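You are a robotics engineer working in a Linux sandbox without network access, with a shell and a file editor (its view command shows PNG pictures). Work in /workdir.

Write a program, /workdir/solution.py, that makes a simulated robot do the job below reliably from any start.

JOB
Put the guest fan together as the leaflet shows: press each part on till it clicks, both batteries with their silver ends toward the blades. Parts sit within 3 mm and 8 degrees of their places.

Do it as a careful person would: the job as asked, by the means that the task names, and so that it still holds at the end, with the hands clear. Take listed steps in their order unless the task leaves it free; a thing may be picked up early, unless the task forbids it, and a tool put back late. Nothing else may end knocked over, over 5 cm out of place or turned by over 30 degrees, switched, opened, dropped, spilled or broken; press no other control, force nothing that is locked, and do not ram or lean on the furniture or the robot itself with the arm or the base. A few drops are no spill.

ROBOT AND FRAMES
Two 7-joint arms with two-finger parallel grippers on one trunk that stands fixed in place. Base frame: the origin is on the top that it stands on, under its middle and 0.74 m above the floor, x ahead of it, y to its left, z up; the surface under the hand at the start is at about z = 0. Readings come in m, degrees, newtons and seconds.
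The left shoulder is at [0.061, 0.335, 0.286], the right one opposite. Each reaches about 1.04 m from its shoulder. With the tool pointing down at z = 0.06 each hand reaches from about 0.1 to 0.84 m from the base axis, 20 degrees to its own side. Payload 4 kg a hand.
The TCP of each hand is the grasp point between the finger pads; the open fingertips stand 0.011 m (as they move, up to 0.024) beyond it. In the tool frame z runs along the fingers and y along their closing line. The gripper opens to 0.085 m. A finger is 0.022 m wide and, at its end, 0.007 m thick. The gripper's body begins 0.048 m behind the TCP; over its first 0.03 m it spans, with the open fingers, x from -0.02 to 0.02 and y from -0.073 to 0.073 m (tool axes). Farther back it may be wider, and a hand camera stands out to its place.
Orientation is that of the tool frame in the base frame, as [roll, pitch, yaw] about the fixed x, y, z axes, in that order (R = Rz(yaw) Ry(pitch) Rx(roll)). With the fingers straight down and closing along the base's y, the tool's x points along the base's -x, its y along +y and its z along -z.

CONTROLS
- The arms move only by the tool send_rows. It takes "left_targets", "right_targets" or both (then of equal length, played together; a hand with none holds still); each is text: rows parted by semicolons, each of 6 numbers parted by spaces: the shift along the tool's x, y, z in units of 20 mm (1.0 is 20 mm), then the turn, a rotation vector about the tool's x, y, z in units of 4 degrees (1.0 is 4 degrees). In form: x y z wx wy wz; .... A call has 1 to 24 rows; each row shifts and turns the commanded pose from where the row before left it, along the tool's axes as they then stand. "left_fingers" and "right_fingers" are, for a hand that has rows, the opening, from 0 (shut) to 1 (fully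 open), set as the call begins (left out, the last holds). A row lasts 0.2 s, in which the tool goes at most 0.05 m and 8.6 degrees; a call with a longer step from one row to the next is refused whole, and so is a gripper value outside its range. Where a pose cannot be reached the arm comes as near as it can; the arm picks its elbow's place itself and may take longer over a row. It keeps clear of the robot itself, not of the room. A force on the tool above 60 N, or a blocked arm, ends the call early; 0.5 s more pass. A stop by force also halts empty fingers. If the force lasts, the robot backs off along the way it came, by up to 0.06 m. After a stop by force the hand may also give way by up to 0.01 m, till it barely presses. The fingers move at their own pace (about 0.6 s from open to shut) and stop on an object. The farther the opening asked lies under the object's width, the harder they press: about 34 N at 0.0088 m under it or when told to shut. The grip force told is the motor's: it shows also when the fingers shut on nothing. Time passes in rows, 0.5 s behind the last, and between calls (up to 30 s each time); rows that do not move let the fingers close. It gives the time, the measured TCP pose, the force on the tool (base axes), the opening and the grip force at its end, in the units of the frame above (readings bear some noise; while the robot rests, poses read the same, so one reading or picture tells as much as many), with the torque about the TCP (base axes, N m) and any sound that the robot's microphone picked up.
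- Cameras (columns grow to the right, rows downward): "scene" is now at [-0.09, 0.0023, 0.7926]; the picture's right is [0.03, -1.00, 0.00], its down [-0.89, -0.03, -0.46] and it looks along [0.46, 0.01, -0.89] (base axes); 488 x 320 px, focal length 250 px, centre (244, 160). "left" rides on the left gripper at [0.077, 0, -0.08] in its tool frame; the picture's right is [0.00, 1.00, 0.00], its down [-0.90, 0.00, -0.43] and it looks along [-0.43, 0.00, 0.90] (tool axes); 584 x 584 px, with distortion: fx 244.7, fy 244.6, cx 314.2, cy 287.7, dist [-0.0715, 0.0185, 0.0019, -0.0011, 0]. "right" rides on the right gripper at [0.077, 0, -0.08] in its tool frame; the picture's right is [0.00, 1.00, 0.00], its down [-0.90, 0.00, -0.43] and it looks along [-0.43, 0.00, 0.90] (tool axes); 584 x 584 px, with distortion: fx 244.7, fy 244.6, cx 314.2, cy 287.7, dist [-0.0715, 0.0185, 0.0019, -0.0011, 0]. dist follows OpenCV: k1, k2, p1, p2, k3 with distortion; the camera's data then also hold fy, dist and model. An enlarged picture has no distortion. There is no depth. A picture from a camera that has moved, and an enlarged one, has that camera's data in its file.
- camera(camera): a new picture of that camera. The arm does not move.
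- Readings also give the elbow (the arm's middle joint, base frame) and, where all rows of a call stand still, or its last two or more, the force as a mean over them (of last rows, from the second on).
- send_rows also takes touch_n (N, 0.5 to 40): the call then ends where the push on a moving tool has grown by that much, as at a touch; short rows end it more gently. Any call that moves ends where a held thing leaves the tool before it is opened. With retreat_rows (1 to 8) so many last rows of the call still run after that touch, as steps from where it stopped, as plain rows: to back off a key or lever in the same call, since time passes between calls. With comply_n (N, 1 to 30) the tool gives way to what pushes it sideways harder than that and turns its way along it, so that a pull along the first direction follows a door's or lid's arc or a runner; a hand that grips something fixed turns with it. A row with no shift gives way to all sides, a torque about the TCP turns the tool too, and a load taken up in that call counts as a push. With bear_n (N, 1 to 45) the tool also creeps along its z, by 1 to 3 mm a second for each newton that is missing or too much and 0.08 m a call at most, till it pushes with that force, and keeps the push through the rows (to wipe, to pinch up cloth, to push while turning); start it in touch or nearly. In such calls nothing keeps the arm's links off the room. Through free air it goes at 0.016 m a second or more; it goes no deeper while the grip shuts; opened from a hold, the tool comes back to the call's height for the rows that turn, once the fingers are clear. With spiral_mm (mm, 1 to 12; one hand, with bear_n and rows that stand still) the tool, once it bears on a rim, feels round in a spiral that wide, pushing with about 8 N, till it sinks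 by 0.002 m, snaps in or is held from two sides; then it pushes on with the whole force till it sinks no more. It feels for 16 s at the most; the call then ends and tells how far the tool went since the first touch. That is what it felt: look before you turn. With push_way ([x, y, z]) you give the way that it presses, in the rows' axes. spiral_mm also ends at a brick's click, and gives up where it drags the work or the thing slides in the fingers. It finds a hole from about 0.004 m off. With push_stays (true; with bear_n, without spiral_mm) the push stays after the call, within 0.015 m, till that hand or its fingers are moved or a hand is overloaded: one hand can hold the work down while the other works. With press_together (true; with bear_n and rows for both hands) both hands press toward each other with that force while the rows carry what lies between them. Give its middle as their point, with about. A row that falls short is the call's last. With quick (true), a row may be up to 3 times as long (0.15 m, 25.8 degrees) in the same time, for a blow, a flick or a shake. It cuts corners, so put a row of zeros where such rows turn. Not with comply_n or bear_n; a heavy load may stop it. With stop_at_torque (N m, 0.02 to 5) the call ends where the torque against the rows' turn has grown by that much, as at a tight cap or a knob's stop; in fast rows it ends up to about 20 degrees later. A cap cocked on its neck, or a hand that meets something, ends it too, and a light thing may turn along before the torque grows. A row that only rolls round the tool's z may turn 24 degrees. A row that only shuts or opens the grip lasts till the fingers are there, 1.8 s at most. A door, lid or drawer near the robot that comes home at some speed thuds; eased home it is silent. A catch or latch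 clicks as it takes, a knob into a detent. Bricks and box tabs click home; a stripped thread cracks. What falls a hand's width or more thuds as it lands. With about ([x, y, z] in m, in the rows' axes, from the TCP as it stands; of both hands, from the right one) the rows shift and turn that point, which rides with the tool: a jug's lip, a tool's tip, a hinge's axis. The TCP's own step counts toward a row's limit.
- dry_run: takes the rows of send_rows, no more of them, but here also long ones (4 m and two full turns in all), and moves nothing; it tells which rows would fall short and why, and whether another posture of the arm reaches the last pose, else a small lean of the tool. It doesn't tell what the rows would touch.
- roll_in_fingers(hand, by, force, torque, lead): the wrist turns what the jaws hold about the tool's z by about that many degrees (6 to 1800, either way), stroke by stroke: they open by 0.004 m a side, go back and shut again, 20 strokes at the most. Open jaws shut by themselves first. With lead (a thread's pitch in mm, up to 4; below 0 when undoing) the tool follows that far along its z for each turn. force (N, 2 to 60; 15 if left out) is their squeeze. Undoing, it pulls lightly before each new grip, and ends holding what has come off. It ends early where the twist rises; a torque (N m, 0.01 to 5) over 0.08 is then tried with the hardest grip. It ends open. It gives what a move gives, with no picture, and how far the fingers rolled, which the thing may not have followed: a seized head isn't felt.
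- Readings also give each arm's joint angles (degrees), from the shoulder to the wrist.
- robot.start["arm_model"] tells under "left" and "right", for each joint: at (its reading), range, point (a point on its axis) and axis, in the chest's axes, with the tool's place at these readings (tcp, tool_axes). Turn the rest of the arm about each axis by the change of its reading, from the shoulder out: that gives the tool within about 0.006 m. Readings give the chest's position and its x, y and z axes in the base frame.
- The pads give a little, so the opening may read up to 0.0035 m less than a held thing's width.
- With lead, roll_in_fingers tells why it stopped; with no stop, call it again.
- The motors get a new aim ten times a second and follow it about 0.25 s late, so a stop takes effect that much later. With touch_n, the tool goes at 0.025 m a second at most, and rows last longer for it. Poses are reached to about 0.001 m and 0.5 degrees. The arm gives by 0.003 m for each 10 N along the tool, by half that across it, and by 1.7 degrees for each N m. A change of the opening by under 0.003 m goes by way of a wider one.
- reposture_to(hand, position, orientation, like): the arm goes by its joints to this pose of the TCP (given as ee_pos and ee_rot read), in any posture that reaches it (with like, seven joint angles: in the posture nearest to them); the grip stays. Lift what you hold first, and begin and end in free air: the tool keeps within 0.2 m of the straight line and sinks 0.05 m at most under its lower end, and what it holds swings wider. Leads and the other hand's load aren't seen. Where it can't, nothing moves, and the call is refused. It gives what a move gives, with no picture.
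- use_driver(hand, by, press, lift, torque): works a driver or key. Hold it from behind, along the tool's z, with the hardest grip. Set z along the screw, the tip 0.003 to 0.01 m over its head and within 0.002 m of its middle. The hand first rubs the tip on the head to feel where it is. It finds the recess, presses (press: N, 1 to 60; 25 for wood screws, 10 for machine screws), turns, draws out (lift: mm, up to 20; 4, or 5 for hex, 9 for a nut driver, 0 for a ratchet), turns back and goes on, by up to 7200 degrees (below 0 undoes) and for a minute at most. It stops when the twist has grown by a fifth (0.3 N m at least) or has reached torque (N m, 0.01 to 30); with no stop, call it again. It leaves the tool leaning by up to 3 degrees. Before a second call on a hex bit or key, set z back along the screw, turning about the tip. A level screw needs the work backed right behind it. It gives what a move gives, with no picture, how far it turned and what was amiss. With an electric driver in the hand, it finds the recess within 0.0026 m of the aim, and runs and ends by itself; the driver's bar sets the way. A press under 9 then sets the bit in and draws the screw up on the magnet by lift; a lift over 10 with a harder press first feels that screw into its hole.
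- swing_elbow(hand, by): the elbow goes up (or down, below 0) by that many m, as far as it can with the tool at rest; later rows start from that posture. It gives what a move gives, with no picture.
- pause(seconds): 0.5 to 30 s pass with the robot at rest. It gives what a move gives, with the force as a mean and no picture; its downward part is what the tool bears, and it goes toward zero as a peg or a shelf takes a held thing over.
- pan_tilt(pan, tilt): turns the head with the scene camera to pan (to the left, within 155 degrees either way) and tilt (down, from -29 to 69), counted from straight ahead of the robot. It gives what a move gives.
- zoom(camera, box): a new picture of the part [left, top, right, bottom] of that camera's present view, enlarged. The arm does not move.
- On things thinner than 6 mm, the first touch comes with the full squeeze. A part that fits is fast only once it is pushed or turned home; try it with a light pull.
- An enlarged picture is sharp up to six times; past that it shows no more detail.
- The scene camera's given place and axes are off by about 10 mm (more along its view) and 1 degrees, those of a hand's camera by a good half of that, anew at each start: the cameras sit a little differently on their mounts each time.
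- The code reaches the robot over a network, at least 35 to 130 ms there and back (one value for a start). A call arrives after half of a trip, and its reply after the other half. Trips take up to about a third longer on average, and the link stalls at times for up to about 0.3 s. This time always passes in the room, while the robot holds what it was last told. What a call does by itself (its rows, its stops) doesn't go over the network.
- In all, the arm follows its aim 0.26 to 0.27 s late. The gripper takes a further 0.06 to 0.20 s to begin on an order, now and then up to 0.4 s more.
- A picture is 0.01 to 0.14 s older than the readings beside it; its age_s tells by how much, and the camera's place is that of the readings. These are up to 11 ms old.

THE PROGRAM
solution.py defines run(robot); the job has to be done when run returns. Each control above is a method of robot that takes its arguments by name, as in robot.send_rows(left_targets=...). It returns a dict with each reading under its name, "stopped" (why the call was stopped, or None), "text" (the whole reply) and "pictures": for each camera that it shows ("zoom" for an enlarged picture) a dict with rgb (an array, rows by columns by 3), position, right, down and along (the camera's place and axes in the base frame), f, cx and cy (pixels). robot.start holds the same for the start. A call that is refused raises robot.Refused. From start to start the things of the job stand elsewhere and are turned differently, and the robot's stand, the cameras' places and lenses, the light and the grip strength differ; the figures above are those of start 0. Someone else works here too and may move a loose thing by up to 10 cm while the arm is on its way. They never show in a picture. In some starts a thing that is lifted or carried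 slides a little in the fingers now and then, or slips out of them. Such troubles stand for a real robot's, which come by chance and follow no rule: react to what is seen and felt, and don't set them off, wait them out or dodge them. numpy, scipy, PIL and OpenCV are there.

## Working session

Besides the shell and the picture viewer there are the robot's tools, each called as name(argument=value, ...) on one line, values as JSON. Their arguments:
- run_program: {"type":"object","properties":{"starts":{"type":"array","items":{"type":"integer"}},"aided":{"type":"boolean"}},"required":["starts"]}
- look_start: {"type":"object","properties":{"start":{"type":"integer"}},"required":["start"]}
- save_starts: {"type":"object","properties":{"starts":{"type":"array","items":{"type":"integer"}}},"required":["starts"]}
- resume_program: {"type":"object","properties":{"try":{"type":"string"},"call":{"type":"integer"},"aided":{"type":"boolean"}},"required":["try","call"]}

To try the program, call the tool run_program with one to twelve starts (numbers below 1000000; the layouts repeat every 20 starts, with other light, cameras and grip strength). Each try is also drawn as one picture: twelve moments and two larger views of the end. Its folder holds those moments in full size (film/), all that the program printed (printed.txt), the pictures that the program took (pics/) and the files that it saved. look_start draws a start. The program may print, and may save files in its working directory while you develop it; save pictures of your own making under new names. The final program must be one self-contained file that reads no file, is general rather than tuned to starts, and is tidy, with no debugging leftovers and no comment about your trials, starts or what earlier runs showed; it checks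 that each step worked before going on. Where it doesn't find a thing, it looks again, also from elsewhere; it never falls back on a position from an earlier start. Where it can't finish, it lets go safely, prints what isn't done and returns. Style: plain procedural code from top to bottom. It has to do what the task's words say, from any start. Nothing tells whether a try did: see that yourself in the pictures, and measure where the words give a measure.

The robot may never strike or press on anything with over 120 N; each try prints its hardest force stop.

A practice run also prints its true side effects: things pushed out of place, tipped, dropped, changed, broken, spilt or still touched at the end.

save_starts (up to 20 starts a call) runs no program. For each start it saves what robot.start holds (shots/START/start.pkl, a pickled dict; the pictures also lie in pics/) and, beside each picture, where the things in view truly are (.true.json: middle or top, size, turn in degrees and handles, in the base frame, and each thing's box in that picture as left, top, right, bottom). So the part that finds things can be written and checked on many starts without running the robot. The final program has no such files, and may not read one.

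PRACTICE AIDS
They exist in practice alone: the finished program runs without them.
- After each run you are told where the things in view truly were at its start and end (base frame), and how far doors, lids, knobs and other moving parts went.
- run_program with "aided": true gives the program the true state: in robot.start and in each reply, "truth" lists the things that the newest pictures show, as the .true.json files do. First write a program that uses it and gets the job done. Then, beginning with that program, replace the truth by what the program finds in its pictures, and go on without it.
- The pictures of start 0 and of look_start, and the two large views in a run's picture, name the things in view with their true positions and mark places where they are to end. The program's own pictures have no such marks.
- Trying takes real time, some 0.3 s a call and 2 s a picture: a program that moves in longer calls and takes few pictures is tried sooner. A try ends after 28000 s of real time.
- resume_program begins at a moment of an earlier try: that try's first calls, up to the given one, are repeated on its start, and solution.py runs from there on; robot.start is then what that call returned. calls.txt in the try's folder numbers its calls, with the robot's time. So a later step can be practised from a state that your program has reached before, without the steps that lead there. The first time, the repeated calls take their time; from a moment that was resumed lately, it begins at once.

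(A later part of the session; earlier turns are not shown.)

```bash
cd /workdir && cat src/p4*.py | head -520
```

```text
# ---------------------------------------------------------------- keeping clear of things

def obstacles(but=None, but_kind=None):
    """Points along the upper edges of all that stands on the table."""
    things = [(thing["kind"], thing["pose"]) for thing in state["things"] if thing is not but and thing["kind"] != but_kind]
    things += [("body", state["body"])] + [(STEPS[step][0], seat_of(step)) for step in range(state["step"])]
    return np.concatenate([placed(pose, FOOTPRINTS[kind]) for kind, pose in things])


def near(points, position, distance):
    return points[np.linalg.norm(points[:, :2] - position[:2], axis=1) < distance]


def finger_gap(tool, opening, points, width=0.0):
    """How near the fingers come to these points while they close from this opening to that width."""
    x, y, z = placed(inverse(tool), points).T
    above = fingertip(opening) - z
    outer = opening / 2 + np.interp(above, [0.002, 0.006, 0.02, 0.07], [0.007, 0.012, 0.014, 0.05])
    return float(np.max([abs(x) - FINGER_HALF_WIDTH, abs(y) - outer, width / 2 - abs(y), -above], axis=0).min(initial=1.0))


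def lowest_corner(tool, opening):
    """The height of the lowest corner of the fingers."""
    corners = [[a * FINGER_HALF_WIDTH, b * (opening / 2 + 0.007), fingertip(opening)] for a in (1, -1) for b in (1, -1)]
    return float(placed(tool, corners)[:, 2].min())


def hand_gap(tool, points):
    """How near the gripper's body and its camera come to the table or to these points."""
    middles, radii = placed(tool, HAND_BALLS[2:, :3]), HAND_BALLS[2:, 3]
    distances = np.linalg.norm(middles[:, None] - points, axis=2).min(1, initial=1.0)
    return float((np.minimum(distances, middles[:, 2] - TRAY_FLOOR) - radii).min())


def tallest_under(tool, points):
    """The height of the tallest of these points under the held part; 0 if there is none."""
    length, radius = PARTS[state["held"]["kind"]]["plan"]
    position, axes = chain(tool, state["held"]["in_hand"])
    x, y, _ = ((points - position) @ turn("z", heading(axes[:, 0]))).T
    return float(points[np.hypot(np.maximum(abs(x) - length, 0), y) < radius + 0.007, 2].max(initial=0.0))


def exposure(poses, points):
    """The length of a route with the held part. Stretches over other things, where it could not fall softly, count sixfold."""
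    return sum(apart(before, pose) * (1 + 5 * (tallest_under(pose, points) > 0)) for before, pose in zip(poses, poses[1:]))


def clear_route(hand, start, goal):
    """A route for the held part that leads round the other things where that is easy."""
    points, widest = obstacles(), max(0.38, abs(start[0][1]), abs(goal[0][1])) + 0.01
    routes = [route(hand, start, goal, bow) for bow in (0, 0.035, -0.035, 0.07, -0.07, 0.12, -0.12)]
    routes = routes[:1] + [poses for poses in routes[1:] if max(abs(p[1]) for p, _ in poses) < widest]
    return min(routes, key=lambda poses: exposure([start] + poses, points) + 0.05 * max(strain(hand, pose) for pose in poses))


def skim_height(start, goal):
    """The lowest that the held part's foot may be on the straight way between these poses of the tool."""
    held, points, poses = state["held"], obstacles(), between(start, goal, 14)
    height = max(tallest_under(pose, points) for pose in poses) + 0.007
    while height < CARRY_HEIGHT and min(finger_gap(raised(pose, height - chain(pose, held["in_hand"])[0][2]), held["grip"]["width"], points)
                                        for pose in poses) < 0.005:
        height += 0.003
    return min(height, CARRY_HEIGHT)


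# ---------------------------------------------------------------- choosing grips

def make_grip(kind, yaw, lean, shift, slack, width=None):
    """A way to hold a part: the tool's pose in the part's frame, and the opening to come down with."""
    part = PARTS[kind]
    width = width or part["width"]
    R = tool_axes(yaw, lean)
    low_corner = FINGER_HALF_WIDTH * abs(R[2, 0]) - shift * R[2, 0]
    tips = max(part["tip"], part["least"] + low_corner) * UP + shift * R[:, 0]
    cost = (lean / 20) ** 2 + (abs(shift) / 0.004) ** 2 * (kind != "switch cap") + (0.014 - slack) / 0.006
    return dict(pose=(tips - fingertip(width) * R[:, 2], R), width=width, opening=width + slack, cost=cost,
                name=(kind, yaw, lean, shift, width))


def grips_for(kind):
    leans = {"cover": (-12, 0, 12, 25, 38), "battery": (-10, 0, 10)}.get(kind, (-15, -8, 0, 8, 15, 22))
    shifts = {"switch cap": (-0.0042, 0.0042, 0.006), "cover": (0,), "battery": (0,)}.get(kind, (-0.003, 0, 0.003))
    return [make_grip(kind, yaw, lean, shift, slack) for yaw in ((0, 180) if kind == "battery" else (0,))
            for lean in leans for shift in shifts for slack in (0.012, 0.005)]


def spare_grips_for(kind):
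    """Grips that do for moving a part to a better place, though not for fitting it."""
    if kind == "battery":
        across = [make_grip(kind, yaw, 0, shift, 0.005) for yaw in (0, 180) for shift in (-0.01, 0.01)]
        return across + [make_grip(kind, yaw, lean, shift, 0.012, width=0.051)
                         for yaw in (90, -90) for lean in (-15, 0, 15, 25) for shift in (-0.005, 0, 0.005)]
    if kind == "cover":
        return [make_grip(kind, 0, lean, shift, 0.008) for lean in (-10, 0, 10) for shift in (-0.02, 0.02)]
    return []


def tipped_grips_for(kind):
    """Grips round the middle of a part that has tipped over: across it, or else from end to end."""
    part = PARTS[kind]
    ends = [(turn("x", roll) @ tool_axes(0, lean), part["height"] / 2, part["height"]) for roll in (90, -90) for lean in (-15, 0, 15)]
    if kind == "cover":
        ways, holds = ends, [(0, -0.004, 0.0), (0, -0.001, 0.5)]
    else:
        ways = [(tool_axes(0, lean), min(part["height"] / 2, 0.009), part["width"]) for lean in range(-180, 180, 10)]
        ways += ends[1::3] * (kind != "battery")
        holds = [(shift, depth, 400 * (0.005 - depth) + 150 * abs(shift))
                 for shift in (0, 0.004, -0.004, 0.007, -0.007) for depth in (0.002, 0.0035, 0.005)]
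    return [dict(pose=(middle * UP + R @ [shift, 0, depth - fingertip(width)], R), width=width, opening=width + slack,
                 cost=cost + (0.014 - slack) / 0.006,
                 name=(kind, "tipped", R[:, 2].round(2), R[:, 1].round(2), shift, depth))
            for R, middle, width in ways for shift, depth, cost in holds for slack in (0.012, 0.005)]


def overturning_grips():
    """Leaning grips near one end of a cover that lies on its back, for tipping it over its other end."""
    on_back = (0.0175 * UP, turn("x", 180))
    grips = [(make_grip("cover", 0, lean, 0, slack), np.sign(lean), cost + (0.014 - slack) / 0.006)
             for lean, cost in ((48, 0), (40, 1), (-36, 6)) for slack in (0.012, 0.005)]
    return [dict(grip, pose=chain(on_back, (grip["pose"][0] + [0.04 * end, 0, 0], grip["pose"][1])), end=end, cost=cost)
            for grip, end, cost in grips]


def gripping(kind, pose, grip):
    """The tool's pose for this grip on a part at this pose. The pads stay upright where the part leans only slightly."""
    position, axes = chain(pose, grip["pose"])
    if abs(axes[2, 1]) > 0.25:
        return position, axes
    levelling = Rotation.align_vectors([axes[:, 1] * [1, 1, 0]], [axes[:, 1]])[0].as_matrix()
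    middle = middle_of(kind, pose)
    return middle + levelling @ (position - middle) + abs(axes[2, 1]) * grip["width"] / 2 * UP, levelling @ axes


def most_upright(kind, grip):
    """The most upright pose in which a part held thus can be let go, relative to a place on the table."""
    if "end" in grip:
        far_end, R = np.array([-0.062 * grip["end"], 0, 0]), turn("y", -76 * grip["end"])
        return 0.0, (far_end - R @ far_end, R)
    turns = [turn("x", roll) @ tool_axes(0, lean) for roll in ((0, 50, -50) if kind == "cover" else (0,)) for lean in range(-50, 51, 10)]
    choices = []
    for R in [grip["pose"][1]] + turns:
        part = chain((np.zeros(3), R), inverse(grip["pose"]))
        lift = -min(lowest_of(kind, part), lowest_corner((np.zeros(3), R), grip["width"]))
        if hand_gap((lift * UP, R), np.zeros((0, 3))) > 0:
            choices.append((tilt_of(part) / 10 + 600 * (lowest_of(kind, part) + lift), (np.array([0, 0, part[0][2] + lift]), part[1])))
    return min(choices, key=lambda choice: choice[0])


def best_rescue(thing):
    """The cost, hand, grip and turn for picking up a part that leans, lies on something or has tipped over."""
    kind, pose = thing["kind"], thing["pose"]
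    tipped = tilt_of(pose) > 40
    if tipped and kind in ("rotor", "guard"):
        return np.inf, None, None, None
    points = near(obstacles(but=thing), pose[0], 0.2)
    close, floor = near(points, pose[0], 0.075), max(floor_at(pose[0]), lowest_of(kind, pose))
    spins = PARTS[kind]["spins"]
    choices = [(np.inf, None, None, None)]
    grips = tipped_grips_for(kind) if tipped else grips_for(kind) + spare_grips_for(kind)
    for grip in overturning_grips() if kind == "cover" and tilt_of(pose) > 135 else grips:
        tools = [(spin, gripping(kind, spun(pose, spin), grip)) for spin in spins]
        tools = [(spin, tool) for spin, tool in tools if tool[1][2, 2] < -0.65 and abs(tool[1][2, 1]) < (0.2 if tipped else 0.55)
                 and lowest_corner(tool, grip["opening"]) > floor + 0.0012 and hand_gap(tool, points) > 0]
        left_over = most_upright(kind, grip)[0] if tools else 0
        for spin, tool in tools:
            crowding = max(0.0, 0.003 - finger_gap(tool, grip["opening"], close, grip["width"]))
            cost = grip["cost"] + left_over + 30 * chain(spun(pose, spin), grip["pose"])[1][2, 1] ** 2 + min(25.0, (crowding / 0.001) ** 2)
            choices += [(cost + working_strain(hand, tool) + 6 * failures(hand, tool), hand, grip, spin) for hand in HANDS]
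    return min(choices, key=lambda choice: choice[0])


def slot_height(grip, spin):
    """How far above its seat the switch cap is when the fingers are about to meet the guard or the cover."""
    edges = np.array([[-0.0087, 0, 0.0222], [-0.011, 0, 0.0254], [0.009, 0, 0.018]])
    pose = chain((np.zeros(3), turn("z", spin)), grip["pose"])
    for height in np.arange(0.005, 0.03, 0.0005):
        if finger_gap(raised(pose, height), grip["opening"], edges) > 0.001:
            break
    return height


def failures(hand, tool):
    """How often this hand has failed in about this pose during the present step."""
    return sum(hand == other and np.linalg.norm(tool[0] - bad[0]) < 0.03 and np.trace(tool[1].T @ bad[1]) > 2.85
               for other, bad in state["failed"])


def easiest_spin(hand, pose, grip, spins, points=None):
    """The cost and the turn with which the hand best holds a part at this pose."""
    choices = []
    for spin in spins:
        tool = chain(spun(pose, spin), grip["pose"])
        cost = working_strain(hand, tool)
        if points is not None and cost < 30:
            cost += min(12.0, (max(0.0, 0.004 - finger_gap(tool, grip["opening"], points)) / 0.0016) ** 2)
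            cost += 6 * failures(hand, tool)
        choices.append((cost, spin))
    return min(choices)


def easiest_seating(hand, grip, step):
    kind = STEPS[step][0]
    if kind != "switch cap":
        return easiest_spin(hand, seat_of(step), grip, PARTS[kind]["spins"])
    return min((easiest_spin(hand, seat_of(step), grip, [spin])[0] + (slot_height(grip, spin) / 0.008) ** 3, spin)
               for spin in (0, 180))


def best_pick(thing, grips, step=None):
    """The cost, hand, grip and turn for picking a thing up; with a step, for fitting it too."""
    points = near(obstacles(but=thing), thing["pose"][0], 0.075)
    choices = []
    for hand in HANDS:
        for grip in grips:
            cost, spin = easiest_spin(hand, thing["pose"], grip, PARTS[thing["kind"]]["spins"], points)
            if step is not None and cost < 30:
                cost += easiest_seating(hand, grip, step)[0]
            choices.append((cost + grip["cost"] + 0.4 * state["parked"][hand], hand, grip, spin))
    return min(choices, key=lambda choice: choice[0])


def free_spots(kind, close_to):
    """Places on the bare table or on a tray with room for this part, the nearest and most central first."""
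    points, room = obstacles(), sum(PARTS[kind]["plan"]) + 0.025
    spots = [np.array([x, y, 0.0]) for x in np.arange(0.16, 0.47, 0.02) for y in np.arange(-0.36, 0.37, 0.02)]
    if state["leaflet"] is not None:
        spots = [spot for spot in spots if placed(inverse(state["leaflet"]), spot)[0] < -room - 0.03]
    spots = [spot + floor_at(spot) * UP for spot in spots if not len(near(points, spot, room))]
    return sorted(spots, key=lambda spot: np.linalg.norm((spot - close_to)[:2]) + 3 * max(0.0, abs(spot[1]) - 0.16))


def stopovers(hand):
    """Poses to set the held part down at, the best first: near by, and easy to fit from."""
    held, here, points = state["held"], held_pose(hand)[0], obstacles()
    kind, lying = held["kind"], most_upright(held["kind"], held["grip"])[1]
    upright, best = [grip for grip in grips_for(kind) if grip["cost"] < 0.4], []
    for spot in free_spots(kind, here)[:60:8]:
        choices = []
        for spin in range(0, 360, 30):
            pose = chain((spot, turn("z", spin)), lying)
            tool = tool_for(pose)
            cost = working_strain(hand, tool) + 5 * np.linalg.norm(spot - here)
            cost += 20 * (hand_gap(tool, points) < 0.02 * ("end" in held["grip"]) or finger_gap(tool, held["grip"]["opening"], points) < 0.005)
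            if len(PARTS[kind]["spins"]) < 3 and cost < 10:
                cost += min(10.0, best_pick(dict(kind=kind, pose=(spot, turn("z", spin))), upright, held["step"])[0]) - 10
            choices.append((cost, pose))
        cost, pose = min(choices, key=lambda choice: choice[0])
        way = route(hand, raised(state["aim"][hand], 0.03), raised(tool_for(pose), CARRY_HEIGHT))
        best.append((cost + min(10.0, max(strain(hand, tool) for tool in way) / 3), pose))
    return [pose for cost, pose in sorted(best, key=lambda choice: choice[0]) if cost < 20]


# ---------------------------------------------------------------- handling parts

def holding(hand):
    held = state["held"]
    return held is not None and reading(hand, "finger_force") > 8 and reading(hand, "gripper_width") > min(0.008, held["grip"]["width"] / 2)


def tool_for(part_pose):
    """The tool's pose that has the held part at this pose."""
    return chain(part_pose, inverse(state["held"]["in_hand"]))


def held_pose(hand):
    return chain(measured(hand), state["held"]["in_hand"])


def push(hand):
    return reading(hand, "wrist_force")[2]


def pick_up(hand, thing, grip, spin):
    kind, pose, pictures = thing["kind"], thing["pose"], []
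    tool = gripping(kind, spun(pose, spin), grip)
    state["last_place"] = pose[0]
    travel(hand, drawn_back(tool, 0.085), opening=grip["opening"], rest=2)
    if np.linalg.norm(measured(hand)[0] - drawn_back(tool, 0.085)[0]) > 0.04:
        state["failed"].append((hand, tool))
        raise Trouble("the %s hand does not get over the %s" % (hand, kind))
    if lies_well(kind, pose):
        pictures.append(look(hand, kind, pose, 0.025))
        pose = measure_part(kind, pose, pictures[0])
        tool = gripping(kind, spun(pose, spin), grip)
    clear = placed(pose, SHAPES[kind]["points"])[:, 2].max() + 0.008 - lowest_corner(tool, grip["opening"])
    move(hand, [drawn_back(tool, clear)], step=0.02, rest=2)
    pictures.append(look(hand, kind, pose, 0.006))
    thing["pose"] = confirm_part(kind, pose, pictures)
    pose = spun(thing["pose"], spin)
    tool = gripping(kind, pose, grip)
    state["failed"].append((hand, tool))
    move(hand, [drawn_back(tool, clear)], step=0.01)
    if follow(hand, [tool], step=0.003, touch_n=4):
        short = measured(hand)[0][2] - tool[0][2]
        if short > 0.002:
            raise Trouble("a finger came down on something beside the %s" % kind)
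        tool = raised(tool, max(0.0, short) + 0.001)
        move(hand, [tool])
    settle(hand, tool, within=0.0005, tries=5)
    set_fingers(hand, 0.0)
    found, nominal = chain(inverse(measured(hand)), pose), inverse(grip["pose"])
    lean = np.degrees(Rotation.from_matrix(found[1] @ nominal[1].T).as_rotvec()[1])
    in_hand = (np.array([found[0][0], nominal[0][1], found[0][2]]), turn("y", lean) @ nominal[1])
    state["held"] = dict(kind=kind, step=state["step"], hand=hand, grip=grip, spin=spin, in_hand=in_hand, as_gripped=in_hand)
    state["things"] = [other for other in state["things"] if other is not thing]
    check_held(hand)
    state["failed"].pop()
    move(hand, [raised(state["aim"][hand], CARRY_HEIGHT - min(pose[0][2], lowest_of(kind, pose)))], step=0.012)


def carry(hand, part_pose):
    """Bring the held part over this pose."""
    kind = state["held"]["kind"]
    goal = tool_for(raised(part_pose, CARRY_HEIGHT - lowest_of(kind, part_pose)))
    lift_to(hand, max(goal[0][2], measured(hand)[0][2] + CARRY_HEIGHT - lowest_of(kind, held_pose(hand))) - 0.002)
    travel(hand, goal)
    if not holding(hand):
        raise Trouble("the %s is no longer held" % kind)


def let_go(hand):
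    """Take the load off the fingers, open them a little and draw them up."""
    if push(hand) > 4:
        follow(hand, [raised(state["aim"][hand], min(0.008, (push(hand) - 2) / 3000))])
    set_fingers(hand, state["held"]["grip"]["width"] + 0.008)
    state["held"] = None
    move(hand, [drawn_back(state["aim"][hand], 0.03)], step=0.008)
    lift_to(hand, 0.11)


def lay_flat(hand):
    """Lower the cover, which stands on its far end, so that it swivels between the pads till it almost lies flat."""
    tool, part, pads = state["aim"][hand], held_pose(hand), np.array([0, 0, 0.016])
    far_end = placed(part, [-0.062 * state["held"]["grip"]["end"], 0, 0])
    tipping = np.radians(tilt_of(part) - 8) * unit(np.cross(part[1][:, 2], UP))
    righting = np.arccos(-tool[1][2, 2]) * unit(np.cross(UP, tool[1][:, 2]))
    poses = []
    for share in np.linspace(0, 1, 13)[1:]:
        R = Rotation.from_rotvec(np.interp(share, [0.3, 1], [0, 1]) * righting).as_matrix() @ tool[1]
        poses.append((far_end + Rotation.from_rotvec(share * tipping).apply(placed(tool, pads) - far_end) - R @ pads, R))
    follow(hand, poses, step=0.01, touch_n=20)


def set_down(hand):
    """Stand the held part on a free place of the table or of a tray, as upright as the grip allows."""
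    kind = state["held"]["kind"]
    for pose in stopovers(hand)[:4]:
        state["last_place"] = pose[0]
        carry(hand, pose)
        if not follow(hand, [tool_for(raised(pose, 0.01))], step=0.005, touch_n=3):
            follow(hand, [tool_for(raised(pose, -0.008))], step=0.0015, touch_n=3)
        position, axes = held_pose(hand)
        if position[2] < pose[0][2] + 0.007:
            if "end" in state["held"]["grip"]:
                lay_flat(hand)
            let_go(hand)
            state["things"].append(dict(kind=kind, pose=(np.r_[position[:2], floor_at(position)], turn("z", heading(axes[:, 0])))))
            return
    raise Trouble("there is no free place for the %s" % kind)


def line_up(hand, step, spin, height):
    """Bring the held part this high over its seat, looking at the fan and at the part on the way."""
    lift_to(hand, measured(hand)[0][2] + CARRY_HEIGHT - held_pose(hand)[0][2] - 0.002)
    measure_body(hand, tool_for(raised(spun(seat_of(step), spin), CARRY_HEIGHT - STEPS[step][2])))
    check_held(hand)
    seat, here = spun(seat_of(step), spin), state["aim"][hand]
    low = max(height + seat[0][2], skim_height(here, tool_for(seat)))
    note("skim", round(low * 1e3), (placed(inverse(state["body"]), held_pose(hand)[0]) * 1e3).round())
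    move(hand, [raised(here, low - held_pose(hand)[0][2])], step=0.012)
    move(hand, [tool_for(raised(seat, low - seat[0][2]))], step=0.015)
    move(hand, [tool_for(raised(seat, height))], step=0.005, touch_n=5, rest=2)
    measure_seat(hand)


def hold_at(hand, part_pose):
    """Look at the held part once more and bring it exactly to this pose."""
    check_held(hand)
    move(hand, [tool_for(part_pose)], step=0.005)
    settle(hand, tool_for(part_pose))


def press(hand, force, above_seat):
    """Push down till it clicks, and take the load off again. above_seat() tells how far the part still has to go.

    Under load the arm swerves away from its shoulder, and a few newtons sideways lever the motor out of its clips.
    So the aim leans towards the shoulder, and gives way to whatever sideways force is left. Returns whether it clicked.
    """
    free_lag = measured(hand)[0][2] - state["aim"][hand][0][2]
    follow(hand, [raised(state["aim"][hand], -above_seat())], step=0.001, touch_n=3, rest=3)
    (start, R), depth, given = state["aim"][hand], 0.0, np.zeros(3)
    inwards = unit((SHOULDER[hand] - start) * [1, 1, 0])
    for _ in range(60):
        trace(hand, above_seat())
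        if state["clicked"] or push(hand) > (force if above_seat() < 0.0065 else 8) or above_seat() < -0.005:
            break
        depth += 0.0007
        given += 0.00012 * np.array(reading(hand, "wrist_force")) * [1, 1, 0]
        lag = measured(hand)[0][2] - (start[2] - depth) - free_lag
        follow(hand, [(start - depth * UP + 0.22 * lag * inwards + given, R)], step=0.0005, rest=4)
    lag = measured(hand)[0][2] - state["aim"][hand][0][2] - free_lag
    if lag > 0.001:
        follow(hand, [(start + (lag - 0.001 - depth) * UP + 0.5 * given, R)], step=0.0015, rest=1)
    trace(hand, above_seat())
    return state["clicked"]


def push_home(hand, kind, seat):
    """Let go of the rotor or of its cap and press it home with the fingertips. Gripped as it clicks, it would wrench the motor out.

    The fingers straddle the rotor's peg, and touch the middle of the cap with one corner.
    """
    R, opening, top = state["aim"][hand][1], 0.01, HUB_HEIGHT
    if kind == "rotor cap":
        R, opening, top = R @ turn("y", 8 * (abs(R[2, 0]) < 0.1)) @ turn("x", 8), 0.0, PARTS[kind]["height"]
    slope = np.sign(R[2, :2]) * (abs(R[2, :2]) > 0.05)
    tool = (seat[0] + top * UP - R @ [-FINGER_HALF_WIDTH * slope[0], -0.006 * slope[1], fingertip(opening)], R)
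    let_go(hand)
    move(hand, [raised(tool, 0.03)], step=0.01, opening=opening, rest=2)
    move(hand, [raised(tool, 0.014)], step=0.005, rest=2)
    settle(hand, raised(tool, 0.014))
    home = press(hand, FORCES[kind], lambda: measured(hand)[0][2] - tool[0][2])
    move(hand, [raised(tool, 0.02)], step=0.005)
    if not home:
        raise Trouble("the %s does not click" % kind)


def press_on(hand, step):
    """Press the held part home and let go of it."""
    kind, _, seat_height = STEPS[step]
    height = PARTS[kind]["entry"] + 0.005 - seat_height
    for nudges in (NUDGES[:3], NUDGES):
        spin = easiest_seating(hand, state["held"]["grip"], step)[1]
        line_up(hand, step, spin, height)
        seat = seat_of(step)
        for along, across, twist in nudges:
            hold_at(hand, chain(seat, (np.array([along, across, height]), turn("z", spin + twist))))
            before = state["aim"][hand]
            if kind in LET_GO_AT:
                follow(hand, [raised(before, LET_GO_AT[kind] - height)], step=0.001, touch_n=2.5)
                note("set", kind, round((held_pose(hand)[0][2] - seat[0][2]) * 1e3, 1), reading(hand, "wrist_force"))
                if held_pose(hand)[0][2] - seat[0][2] < LET_GO_AT[kind] + 0.0025:
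                    push_home(hand, kind, seat)
                    return
            elif press(hand, FORCES[kind], lambda: held_pose(hand)[0][2] - seat[0][2]):
                let_go(hand)
                return
            move(hand, [before], step=0.004, rest=2)
    raise Trouble("the %s does not click" % kind)


def set_on_stem(hand, step):
    """The fingers do not fit between guard and cover, so the switch cap is first set loosely on its stem."""
    grip = state["held"]["grip"]
    spin = easiest_seating(hand, grip, step)[1]
    height = slot_height(grip, spin)
    line_up(hand, step, spin, height + 0.007)
    hold_at(hand, raised(spun(seat_of(step), spin), height + 0.007))
    lowest = tool_for(raised(spun(seat_of(step), spin), height))
    follow(hand, [lowest], step=0.001, touch_n=2.5)
    lowest = raised(lowest, max(0.0, measured(hand)[0][2] - lowest[0][2]))
    if settle(hand, lowest, within=0.00035, tries=28) > 0.001:
        raise Trouble("the switch cap does not come over its stem")
    state["last_place"] = seat_of(step)[0]
    let_go(hand)
    if not cap_on_stem(hand):
        raise Trouble("the switch cap has not stayed on its stem")


def best_poke(step):
    """The cost, the hand and its pose relative to the seat for pressing the switch cap with a corner of the shut fingers."""
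    choices = []
    for yaw, lean, along in ((180, 36, -0.0003), (180, 31, -0.0016), (0, -33, -0.001), (0, 51, 0.0006)):
        for roll in (-15, 0, 15):
            R = turn("x", roll) @ tool_axes(yaw, lean)
            corner = R @ [-np.sign(lean) * FINGER_HALF_WIDTH, -0.004 * np.sign(R[2, 1]) * (roll != 0), fingertip(0.0)]
            touch = (np.array([along, 0, PARTS["switch cap"]["height"]]) - corner, R)
            tool = chain(seat_of(step), touch)
            for hand in HANDS:
                cost = working_strain(hand, tool) + 0.4 * state["parked"][hand]
                choices.append((cost + abs(roll) / 8 + (lean < 0) + 200 * abs(along) + 6 * failures(hand, tool), hand, touch))
    return min(choices, key=lambda choice: choice[0])


def poke_home(step):
    """Press the switch cap home where it stands on its stem."""
    cost, hand, touch = best_poke(step)
    note("poke", round(cost, 1), hand, touch[1][:, 2].round(2))
    state["failed"].append((hand, chain(seat_of(step), touch)))
    for shift in (0.0, -0.0008, 0.0008):
        set_fingers(hand, 0.0)
        measure_body(hand, raised(chain(seat_of(step), touch), 0.07))
        move(hand, [raised(chain(seat_of(step), touch), 0.07)])
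        move(hand, [raised(chain(seat_of(step), touch), 0.016)], step=0.005, touch_n=5, rest=2)
        measure_seat(hand)
        tool = chain(seat_of(step), (touch[0] + [shift, 0, 0], touch[1]))
        move(hand, [raised(tool, 0.012)], step=0.005)
        settle(hand, raised(tool, 0.012))
        home = press(hand, FORCES["switch cap"], lambda: measured(hand)[0][2] - tool[0][2])
        move(hand, [raised(state["aim"][hand], 0.025)], step=0.008)
        move(hand, [raised(tool, 0.07)], step=0.02)
        if home:
            return
    raise Trouble("the switch cap does not click")


def fit_part(step, careful):
    """One try at a step of the leaflet. It ends with a click, or with the part moved to a better place."""
    kind = STEPS[step][0]
    candidates = [thing for thing in state["things"] if thing["kind"] == kind and lies_well(kind, thing["pose"])]
    if careful or not candidates:
        thing = search_for(kind)
        candidates = [thing] if thing else [other for other in state["things"] if other["kind"] == kind]
    if not candidates:
        raise Trouble("the %s is nowhere to be seen" % kind)
    thing = candidates[0]
    if kind == "switch cap" and apart(thing["pose"], seat_of(step)) < 0.005 and tilt_of(thing["pose"]) < 30:
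        poke_home(step)
```

```bash
cd /workdir && sed -n 520,600p src/p4.py && cat src/p1.py
```

```text
        poke_home(step)
        return
    if lies_well(kind, thing["pose"]):
        picks = [(best_pick(thing, grips_for(kind), step), thing) for thing in candidates]
        (cost, hand, grip, spin), thing = min(picks, key=lambda pick: pick[0][0])
        spare = best_pick(thing, grips_for(kind) + spare_grips_for(kind)) if cost > 8 else [np.inf]
        stopover = spare[0] + 5 < cost
    else:
        spare, stopover = best_rescue(thing), True
    if stopover:
        cost, hand, grip, spin = spare
    if cost > 4 or stopover: note("plan", kind, round(cost, 1), hand, grip and grip["name"][1:], spin, "stopover" * bool(stopover))
    if cost > 45:
        state["mistaken"].append((kind, thing["pose"][0]))
        raise Trouble("there is no way to grip the %s" % kind)
    pick_up(hand, thing, grip, spin)
    if stopover:
        set_down(hand)
    elif kind == "switch cap":
        set_on_stem(hand, step)
        if not state["clicked"]:
            poke_home(step)
    else:
        press_on(hand, step)


def make_safe():
    """Set down what is held, open the hands and take them up."""
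    held = state["held"]
    if held and held["step"] == state["step"] and holding(held["hand"]):
        set_down(held["hand"])
    if state["held"]:
        state["last_place"] = held_pose(held["hand"])[0]
        let_go(held["hand"])
    for hand in HANDS:
        if state["aim"][hand][0][2] < 0.08:
            follow(hand, [drawn_back(state["aim"][hand], 0.012)], step=0.005)
            set_fingers(hand, reading(hand, "gripper_width") + 0.012 * (reading(hand, "gripper_width") > 0.005))
        park(hand)


def run(robot):
    state.update(robot=robot, reading=robot.start, parked=dict.fromkeys(HANDS, False), mounts={}, held=None,
                 table_middle=0.0, leaflet=None, body=None, things=[], hints={}, last_place=np.zeros(3),
                 step=0, clicked=False, came_loose=False, failed=[], mistaken=[])
    state["aim"] = {hand: measured(hand) for hand in HANDS}
    lost_track, tries = True, 0
    while state["step"] < len(STEPS) and tries < 15:
        tries += 1
        try:
            if lost_track:
                make_safe()
                survey()
            fit_part(state["step"], careful=tries > 1)
            lost_track = False
        except (Trouble, robot.Refused) as trouble:
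            print("Trying again:", trouble)
            lost_track = True
        if state["clicked"]:
            state.update(step=state["step"] + 1, clicked=False, failed=[], mistaken=[])
            tries = 0
    for _ in range(3):
        try:
            make_safe()
            break
        except (Trouble, robot.Refused) as trouble:
            print("While taking the hands away:", trouble)
    left_over = [kind for kind, _, _ in STEPS[state["step"]:]]
    if left_over:
        print("Not fitted:", ", ".join(left_over))
    if state["came_loose"]:
        print("Not done: a part was heard to pop out of its clips after it had clicked in.")
    if not left_over and not state["came_loose"]:
        print("The fan is put together.")
"""Put the guest fan together: motor, rotor, rotor cap, guard, two batteries, cover, switch cap.

Lengths are in metres, angles in degrees. A pose is a pair (position, rotation matrix).
A part's pose is that of the middle of its foot. The fan body's pose is that of the middle of
its head, with x along the handle.
"""
import cv2
import numpy as np
from scipy.optimize import least_squares
from scipy.spatial import ConvexHull
from scipy.spatial.transform import Rotation

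UP = np.array([0.0, 0.0, 1.0])
HANDS = ("left", "right")
SIDE = {"left": 1, "right": -1}
SHOULDER = {"left": np.array([0.061, 0.335, 0.286]), "right": np.array([0.061, -0.335, 0.286])}
UPPER_ARM, FOREARM, HAND_LENGTH = 0.421, 0.314, 0.31
FULL_OPENING, FINGER_HALF_WIDTH = 0.085, 0.011
# Balls (x, y, z, radius) in the tool frame that hold the gripper, its cameras and the wrist.
HAND_BALLS = np.array([[0, 0.012, 0.012, 0.013], [0, -0.012, 0.012, 0.013], [0, 0.04, -0.04, 0.025],
                       [0, -0.04, -0.04, 0.025], [0.083, 0, -0.093, 0.03], [0.055, 0.03, -0.16, 0.025],
                       [0.055, -0.03, -0.16, 0.025], [0, 0, -0.1, 0.045], [0, 0, -0.2, 0.047], [0, 0, -0.3, 0.06]])
# The robot's own upright posts (x, y, radius, top): the arms' feet and the head's pole.
POSTS = [(0.061, 0.335, 0.055, 0.34), (0.061, -0.335, 0.055, 0.34), (0.03, 0.0, 0.05, 0.03), (-0.02, 0.0, 0.04, 0.9)]
LEAFLET_HALF_WIDTH, LEAFLET_TOP, LEAFLET_LEAN = 0.21, 0.265, 27.0
TABLE_HALF_WIDTH, TRAY_HALF, TRAY_FLOOR = 0.6, np.array([0.14, 0.12]), 0.005
CARRY_HEIGHT, HUB_HEIGHT = 0.064, 0.0169

# width: across the grip; tip: height of the fingertips above the foot; least: the lowest that a corner of a
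# leaning finger may come; entry: height of the foot when it first meets the fan; spins: turns that leave it alike;
# plan: seen from above, it lies within the second figure of a line that reaches the first figure along x.
ANY_TURN = tuple(range(0, 360, 15))
PARTS = {
    "motor": dict(width=0.024, tip=0.0095, least=0.009, height=0.030, entry=0.012, spins=ANY_TURN, plan=(0, 0.012)),
    "rotor": dict(width=0.0238, tip=0.0085, least=0.008, height=0.022, entry=0.035, spins=ANY_TURN, plan=(0, 0.044)),
    "rotor cap": dict(width=0.021, tip=0.0025, least=0.0018, height=0.011, entry=0.043, spins=ANY_TURN, plan=(0, 0.0105)),
    "guard": dict(width=0.035, tip=0.020, least=0.019, height=0.033, entry=0.027, spins=ANY_TURN, plan=(0, 0.056)),
    "battery": dict(width=0.014, tip=0.003, least=0.0018, height=0.014, entry=0.024, spins=(0,), plan=(0.019, 0.008)),
    "cover": dict(width=0.029, tip=0.006, least=0.003, height=0.018, entry=0.027, spins=(0, 180), plan=(0.048, 0.017)),
    "switch cap": dict(width=0.014, tip=0.0056, least=0.002, height=0.012, entry=0.020, spins=ANY_TURN, plan=(0, 0.007)),
}
# The hardest that a part is pressed, in N. The cover clicks easily and would twist in the fingers under more.
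FORCES = dict.fromkeys(PARTS, 18) | {"rotor": 9, "rotor cap": 14, "cover": 12, "switch cap": 24}
# The parts that are let go of before they are pressed, and how far above their seats.
LET_GO_AT = {"rotor": 0.005, "rotor cap": 0.002}
# Where a part catches on an edge, it is tried again this far along and across the handle, and turned by this much.
NUDGES = [(0, 0, 0), (-0.0006, 0.0008, 0), (0.0006, -0.0008, 0), (-0.001, 0, 0.7), (0.001, 0, -0.7), (0, 0.0015, 0), (0, -0.0015, 0)]
COLOURS = {"rotor": "teal", "battery": "blue", "switch cap": "orange"}
# How well a part must agree with a picture from afar to count as found. The large parts are looked for first.
LEAST_AGREEMENT = {"guard": 0.45, "cover": 0.52, "rotor": 0.5, "battery": 0.5, "switch cap": 0.45, "rotor cap": 0.55, "motor": 0.6}
# The leaflet's steps: the part, and where its foot belongs along the handle and in height.
STEPS = [("motor", 0.0, 0.0045), ("rotor", 0.0, 0.021), ("rotor cap", 0.0, 0.038), ("guard", 0.0, 0.021),
         ("battery", 0.10605, 0.012), ("battery", 0.16305, 0.012), ("cover", 0.1343, 0.012), ("switch cap", 0.064, 0.012)]
CROSSES = np.array([[0.08875, 0.00165, 0.0123], [0.14575, 0.00165, 0.0123]])

state = {}


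class Trouble(Exception):
    """A step did not go as planned and has to be begun again."""


# ---------------------------------------------------------------- geometry

def unit(v):
    return v / max(np.linalg.norm(v), 1e-12)


def wrap(angle):
    return (angle + 180.0) % 360.0 - 180.0


def turn(axis, angle):
    """The rotation about the axis "x", "y" or "z"."""
    i = "xyz".index(axis)
    j, k = (i + 1) % 3, (i + 2) % 3
    R = np.eye(3)
    R[j, j] = R[k, k] = np.cos(np.radians(angle))
    R[k, j] = np.sin(np.radians(angle))
    R[j, k] = -R[k, j]
    return R


def heading(v):
    return float(np.degrees(np.arctan2(v[1], v[0])))


def towards(angle):
    return np.array([np.cos(np.radians(angle)), np.sin(np.radians(angle)), 0.0])


def placed(pose, points):
    """Points given in the frame of this pose, in the frame that the pose is given in."""
    return pose[0] + np.asarray(points, float) @ pose[1].T


def chain(outer, inner):
    return placed(outer, inner[0]), outer[1] @ inner[1]


def inverse(pose):
    return -pose[1].T @ pose[0], pose[1].T


def raised(pose, by):
    return pose[0] + by * UP, pose[1]


def drawn_back(tool, by):
    """The tool's pose moved upwards along the faces of its pads."""
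    closing = tool[1][:, 1]
    return tool[0] + by * unit(UP - closing[2] * closing), tool[1]


def apart(one, other):
    """The distance over the table between two poses."""
    return float(np.linalg.norm((one[0] - other[0])[:2]))


def between(start, goal, count):
    """Poses along the straight line from start to goal, turned like the goal."""
    return [(start[0] + share * (goal[0] - start[0]), goal[1]) for share in np.linspace(0, 1, count + 1)]


def tilt_of(pose):
    return float(np.degrees(np.arccos(np.clip(pose[1][2, 2], -1, 1))))


def spun(pose, angle):
    return pose[0], pose[1] @ turn("z", angle)


def seat_of(step):
    _, along, height = STEPS[step]
    return chain(state["body"], (np.array([along, 0.0, height]), np.eye(3)))


def tool_axes(yaw, lean=0.0):
    """Fingers down, the camera looking towards yaw, the wrist leaning that way by lean."""
    return turn("z", yaw) @ np.diag([-1.0, 1.0, -1.0]) @ turn("y", lean)


def tool_yaw(R):
    return heading(R[:, 1]) - 90.0


def fingertip(width):
    """How far the fingertips stand beyond the TCP at this opening."""
    return float(np.interp(width, [0, 0.015, 0.026, 0.038, 0.051, 0.065, 0.085],
                           [0.0238, 0.0242, 0.0238, 0.0229, 0.0208, 0.0176, 0.011]))


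def wrist_from_shoulder(hand, pose):
    return pose[0] - HAND_LENGTH * pose[1][:, 2] - SHOULDER[hand]


def wrist_twist(hand, pose):
    """About the last joint's angle: 0 with the camera on the side away from the shoulder."""
    return wrap(tool_yaw(pose[1]) + 180.0 - heading(wrist_from_shoulder(hand, pose)))


def upright_posture(hand, pose):
    """Rough joint angles for this pose with the elbow on top."""
    w = wrist_from_shoulder(hand, pose)
    span = min(np.linalg.norm(w), UPPER_ARM + FOREARM - 0.001)
    bend = np.arccos(max(-1.0, (span ** 2 - UPPER_ARM ** 2 - FOREARM ** 2) / (2 * UPPER_ARM * FOREARM)))
    lift = np.arccos(w[2] / np.linalg.norm(w)) - np.arctan2(FOREARM * np.sin(bend), UPPER_ARM + FOREARM * np.cos(bend))
    wrist = (turn("z", heading(w)) @ turn("y", np.degrees(lift + bend))).T @ pose[1]
    rolls = [-heading(w), heading(wrist[:, 2]), heading(wrist[2] * [1, -1, 0])]
    first, fifth, last = (SIDE[hand] * wrap(roll) for roll in rolls)
    return [first, float(np.degrees(lift)), 0.0, float(np.degrees(bend)), fifth, tilt_of((w, wrist)), last]


def leaflet_gap(pose):
    """How far the hand is from the leaflet, whose pose is that of its lower edge, with x into it."""
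    if state["leaflet"] is None:
        return 1.0
    x, y, z = placed(chain(inverse(state["leaflet"]), pose), HAND_BALLS[:, :3]).T
    before = z * np.sin(np.radians(LEAFLET_LEAN)) - x * np.cos(np.radians(LEAFLET_LEAN))
    return float((np.maximum(before, np.maximum(abs(y) - LEAFLET_HALF_WIDTH, z - LEAFLET_TOP)) - HAND_BALLS[:, 3]).min())


def post_gap(pose):
    x, y, z = placed(pose, HAND_BALLS[:, :3]).T
    return float(min((np.maximum(np.hypot(x - px, y - py) - radius, z - top) - HAND_BALLS[:, 3]).min()
                     for px, py, radius, top in POSTS))


def side_gap(points):
    """How far these points keep within the sides of the table, beyond which there may be a wall."""
    return TABLE_HALF_WIDTH - abs(points[..., 1] - state["table_middle"])


def strain(hand, pose):
    """How awkward this pose is for the hand: 0 for an easy one, over 10 for one that it cannot take."""
    span = np.linalg.norm(wrist_from_shoulder(hand, pose))
    twist, (*_, forearm_roll, wrist_bend, wrist_roll) = abs(wrist_twist(hand, pose)), upright_posture(hand, pose)
    excesses = [(0.31 - span) / 0.011, (span - 0.67) / 0.015, (twist - 70) / 60, (twist - 125) / 12,
                (abs(forearm_roll) - 25) / 30, (wrist_bend - 105) / 3, (abs(wrist_roll) - 135) / 12,
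                (0.035 - leaflet_gap(pose)) / 0.009, (0.045 - post_gap(pose)) / 0.008,
                (HAND_BALLS[:, 3] - side_gap(placed(pose, HAND_BALLS[:, :3]))).max() / 0.008]
    return sum(max(0.0, excess) ** 2 for excess in excesses)


def working_strain(hand, pose):
    """The strain of coming down to this pose from above."""
    return max(strain(hand, pose), strain(hand, raised(pose, 0.065)))


# ---------------------------------------------------------------- moving

def call(control, **arguments):
    reply = getattr(state["robot"], control)(**arguments)
    if "left_ee_pos" in reply:
        state["reading"] = reply
    sounds = " ".join(line for line in reply["text"].splitlines() if line.startswith("heard"))
    state["clicked"] |= "snap" in sounds or "click" in sounds
    state["came_loose"] |= "pop" in sounds
    return reply


def reading(hand, name):
    return state["reading"][hand + "_" + name]


def measured(hand, reply=None):
    reply = reply or state["reading"]
    return np.array(reply[hand + "_ee_pos"], float), Rotation.from_euler("xyz", reply[hand + "_ee_rot"], degrees=True).as_matrix()


def rows_through(start, poses, step):
    """The rows that lead from start through poses, and the pose that each row ends at."""
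    rows, ends = [], []
    p, R = start
    for goal, axes in poses:
        twist = Rotation.from_matrix(R.T @ axes).as_rotvec()
        count = int(max(1, np.ceil(np.linalg.norm(goal - p) / step), np.ceil(np.degrees(np.linalg.norm(twist)) / 8.4)))
        shift, part_turn = (goal - p) / count, Rotation.from_rotvec(twist / count).as_matrix()
        for _ in range(count):
            rows.append(np.r_[R.T @ shift / 0.02, np.degrees(twist) / count / 4])
            p, R = p + shift, R @ part_turn
            ends.append((p, R))
    return rows, ends


def follow(hand, poses, step=0.04, opening=None, rest=0, again=True, **options):
    """Send the hand through poses. Returns whether a touch ended it; any other stop is trouble."""
    rows, ends = rows_through(state["aim"][hand], poses, step)
    rows, ends = rows + [np.zeros(6)] * rest, ends + ends[-1:] * rest
    if opening is not None:
        options[hand + "_fingers"] = float(np.clip(opening / FULL_OPENING, 0, 1))
    state["parked"][hand], fell_short = False, False
    for first in range(0, len(rows), 24):
        before = state["aim"][hand][0]
        text = "; ".join(" ".join("%.4f" % v for v in row) for row in rows[first:first + 24])
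        reply = call("send_rows", **{hand + "_targets": text}, **options)
        p, R = state["aim"][hand] = ends[first:first + 24][-1]
        fell_short |= "out of reach" in reply["text"]
        if reply["stopped"] and "as was asked" in reply["stopped"]:
            way = unit(p - before)
            state["aim"][hand] = measured(hand) if fell_short else (before + way * ((measured(hand)[0] - before) @ way), R)
            return True
        if reply["stopped"]:
            state["aim"][hand] = measured(hand)
            raise Trouble(reply["stopped"])
    if fell_short:
        state["aim"][hand] = measured(hand)
    return fell_short and again and follow(hand, poses[-1:], step, rest=rest, again=False, **options)


def move(hand, poses, **options):
    """Move through free air; the aim is kept in step with where the hand really goes."""
    if follow(hand, poses, **options):
        raise Trouble("the %s hand touched something on its way" % hand)
    (p, R), (at, axes) = state["aim"][hand], measured(hand)
    off = Rotation.from_matrix(R.T @ axes).as_rotvec()
    state["aim"][hand] = (p + 0.3 * (at - p), R @ Rotation.from_rotvec(0.3 * off).as_matrix())


def set_fingers(hand, opening):
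    follow(hand, [state["aim"][hand]], opening=opening, rest=4)


def settle(hand, pose, within=0.0004, tries=10):
    """Nudge the hand till its fingertips really stand where this pose has them. Returns how far off they are."""
    tips = [0, 0, 0.024]
    for attempt in range(tries + 1):
        off = placed(pose, tips) - placed(measured(hand), tips)
        if np.linalg.norm(off * [1, 1, 0.6]) < within * (1 + attempt / 14) or attempt == tries:
            break
        if np.linalg.norm(off) > 0.006 or abs(reading(hand, "wrist_force")[2]) > 6:
            raise Trouble("the %s hand does not get to its place" % hand)
        follow(hand, [(state["aim"][hand][0] + 0.55 * off, state["aim"][hand][1])])
    return float(np.linalg.norm(off[:2]))


def route(hand, start, goal, bow=0.0):
    """Poses from start to goal, bowed to the left, that do not wind the wrist up and keep off the shoulder and the leaflet."""
    wrists = [wrist_from_shoulder(hand, pose) for pose in (start, goal)]
    swing = wrist_twist(hand, goal) - wrist_twist(hand, start) + wrap(heading(wrists[1]) - heading(wrists[0]))
    rest = Rotation.from_matrix(start[1].T @ turn("z", -swing) @ goal[1]).as_rotvec()
    least_span = min([0.32] + [np.hypot(*wrist[:2]) for wrist in wrists])
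    least_gap = min(0.03, leaflet_gap(start), leaflet_gap(goal))
    way = goal[0] - start[0]
    count = int(max(np.hypot(np.linalg.norm(way), 3 * bow) / 0.024, np.hypot(swing, np.degrees(np.linalg.norm(rest))) / 8)) + 1
    poses = []
    for share in np.arange(1, count) / count:
        p = start[0] + share * way + bow * np.sin(np.pi * share) * unit(np.cross(UP, way))
        R = turn("z", share * swing) @ start[1] @ Rotation.from_rotvec(share * rest).as_matrix()
        outwards = wrist_from_shoulder(hand, (p, R)) * [1, 1, 0]
        p = p + unit(outwards) * max(0.0, least_span - np.linalg.norm(outwards))
        while leaflet_gap((p, R)) < least_gap:
            p = p - 0.004 * state["leaflet"][1][:, 0]
        poses.append((p, R))
    return poses + [goal]


def fly(hand, poses, rest=0, **options):
    """Move through poses leg by leg, and between the legs bring the elbow back on top if it has swung to a side."""
    leg = []
    for number, pose in enumerate(poses, 1):
        leg.append(pose)
        turned = state["aim"][hand][1].T @ pose[1]
        if number < len(poses) and turned[2, 2] > 0.96 and turned[0, 0] > 0.4:
            continue
        move(hand, leg, rest=rest * (number == len(poses)), **options)
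        leg, elbow = [], np.array(reading(hand, "elbow"))
        aside = SIDE[hand] * (elbow - SHOULDER[hand]) @ towards(heading(wrist_from_shoulder(hand, pose)) + 90)
        if abs(aside) > 0.16 or aside > 0.05 and SIDE[hand] * elbow[1] > 0.42:
            note("swing", hand, elbow, round(aside, 2))
            call("swing_elbow", hand=hand, by=0.3)
            move(hand, [pose], rest=rest * (number == len(poses)))


def park_pose(hand):
    out = 10.0 * SIDE[hand]
    R = tool_axes(out + 180, 30)
    return SHOULDER[hand] + 0.28 * towards(out) + 0.49 * UP + HAND_LENGTH * R[:, 2], R


def aloft(hand, pose, height):
    """An easy pose at this height, more or less over the given one."""
    outwards = (pose[0] - SHOULDER[hand]) * [1, 1, 0]
    p = SHOULDER[hand] + unit(outwards) * np.clip(np.linalg.norm(outwards), 0.33, 0.56)
    return np.array([min(p[0], 0.42), p[1], height]), tool_axes(heading(outwards) + 180, 10)


def lift_to(hand, height):
    pose = state["aim"][hand]
    if pose[0][2] < height:
        move(hand, [raised(pose, height - pose[0][2])], step=0.02)


def park(hand):
    """Take the hand out of the way of the other one and of the scene camera."""
    if state["parked"][hand]:
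        return
    lift_to(hand, 0.11)
    pose = state["aim"][hand]
    if pose[0][2] < 0.3:
        fly(hand, route(hand, pose, aloft(hand, pose, 0.2)))
    lift_to(hand, 0.38)
    goal = park_pose(hand)
    call("reposture_to", hand=hand, position=goal[0].tolist(), like=upright_posture(hand, goal),
         orientation=Rotation.from_matrix(goal[1]).as_euler("xyz", degrees=True).tolist())
    state["aim"][hand], state["parked"][hand] = measured(hand), True


def travel(hand, goal, **options):
    """Bring the hand to a pose above the things on the table, with the other hand out of the way."""
    park(HANDS[1 - HANDS.index(hand)])
    start, poses = state["aim"][hand], []
    if state["parked"][hand]:
        poses = route(hand, start, aloft(hand, goal, 0.3))
        start = poses[-1]
    fly(hand, poses + (clear_route if state["held"] else route)(hand, start, goal), **options)
```

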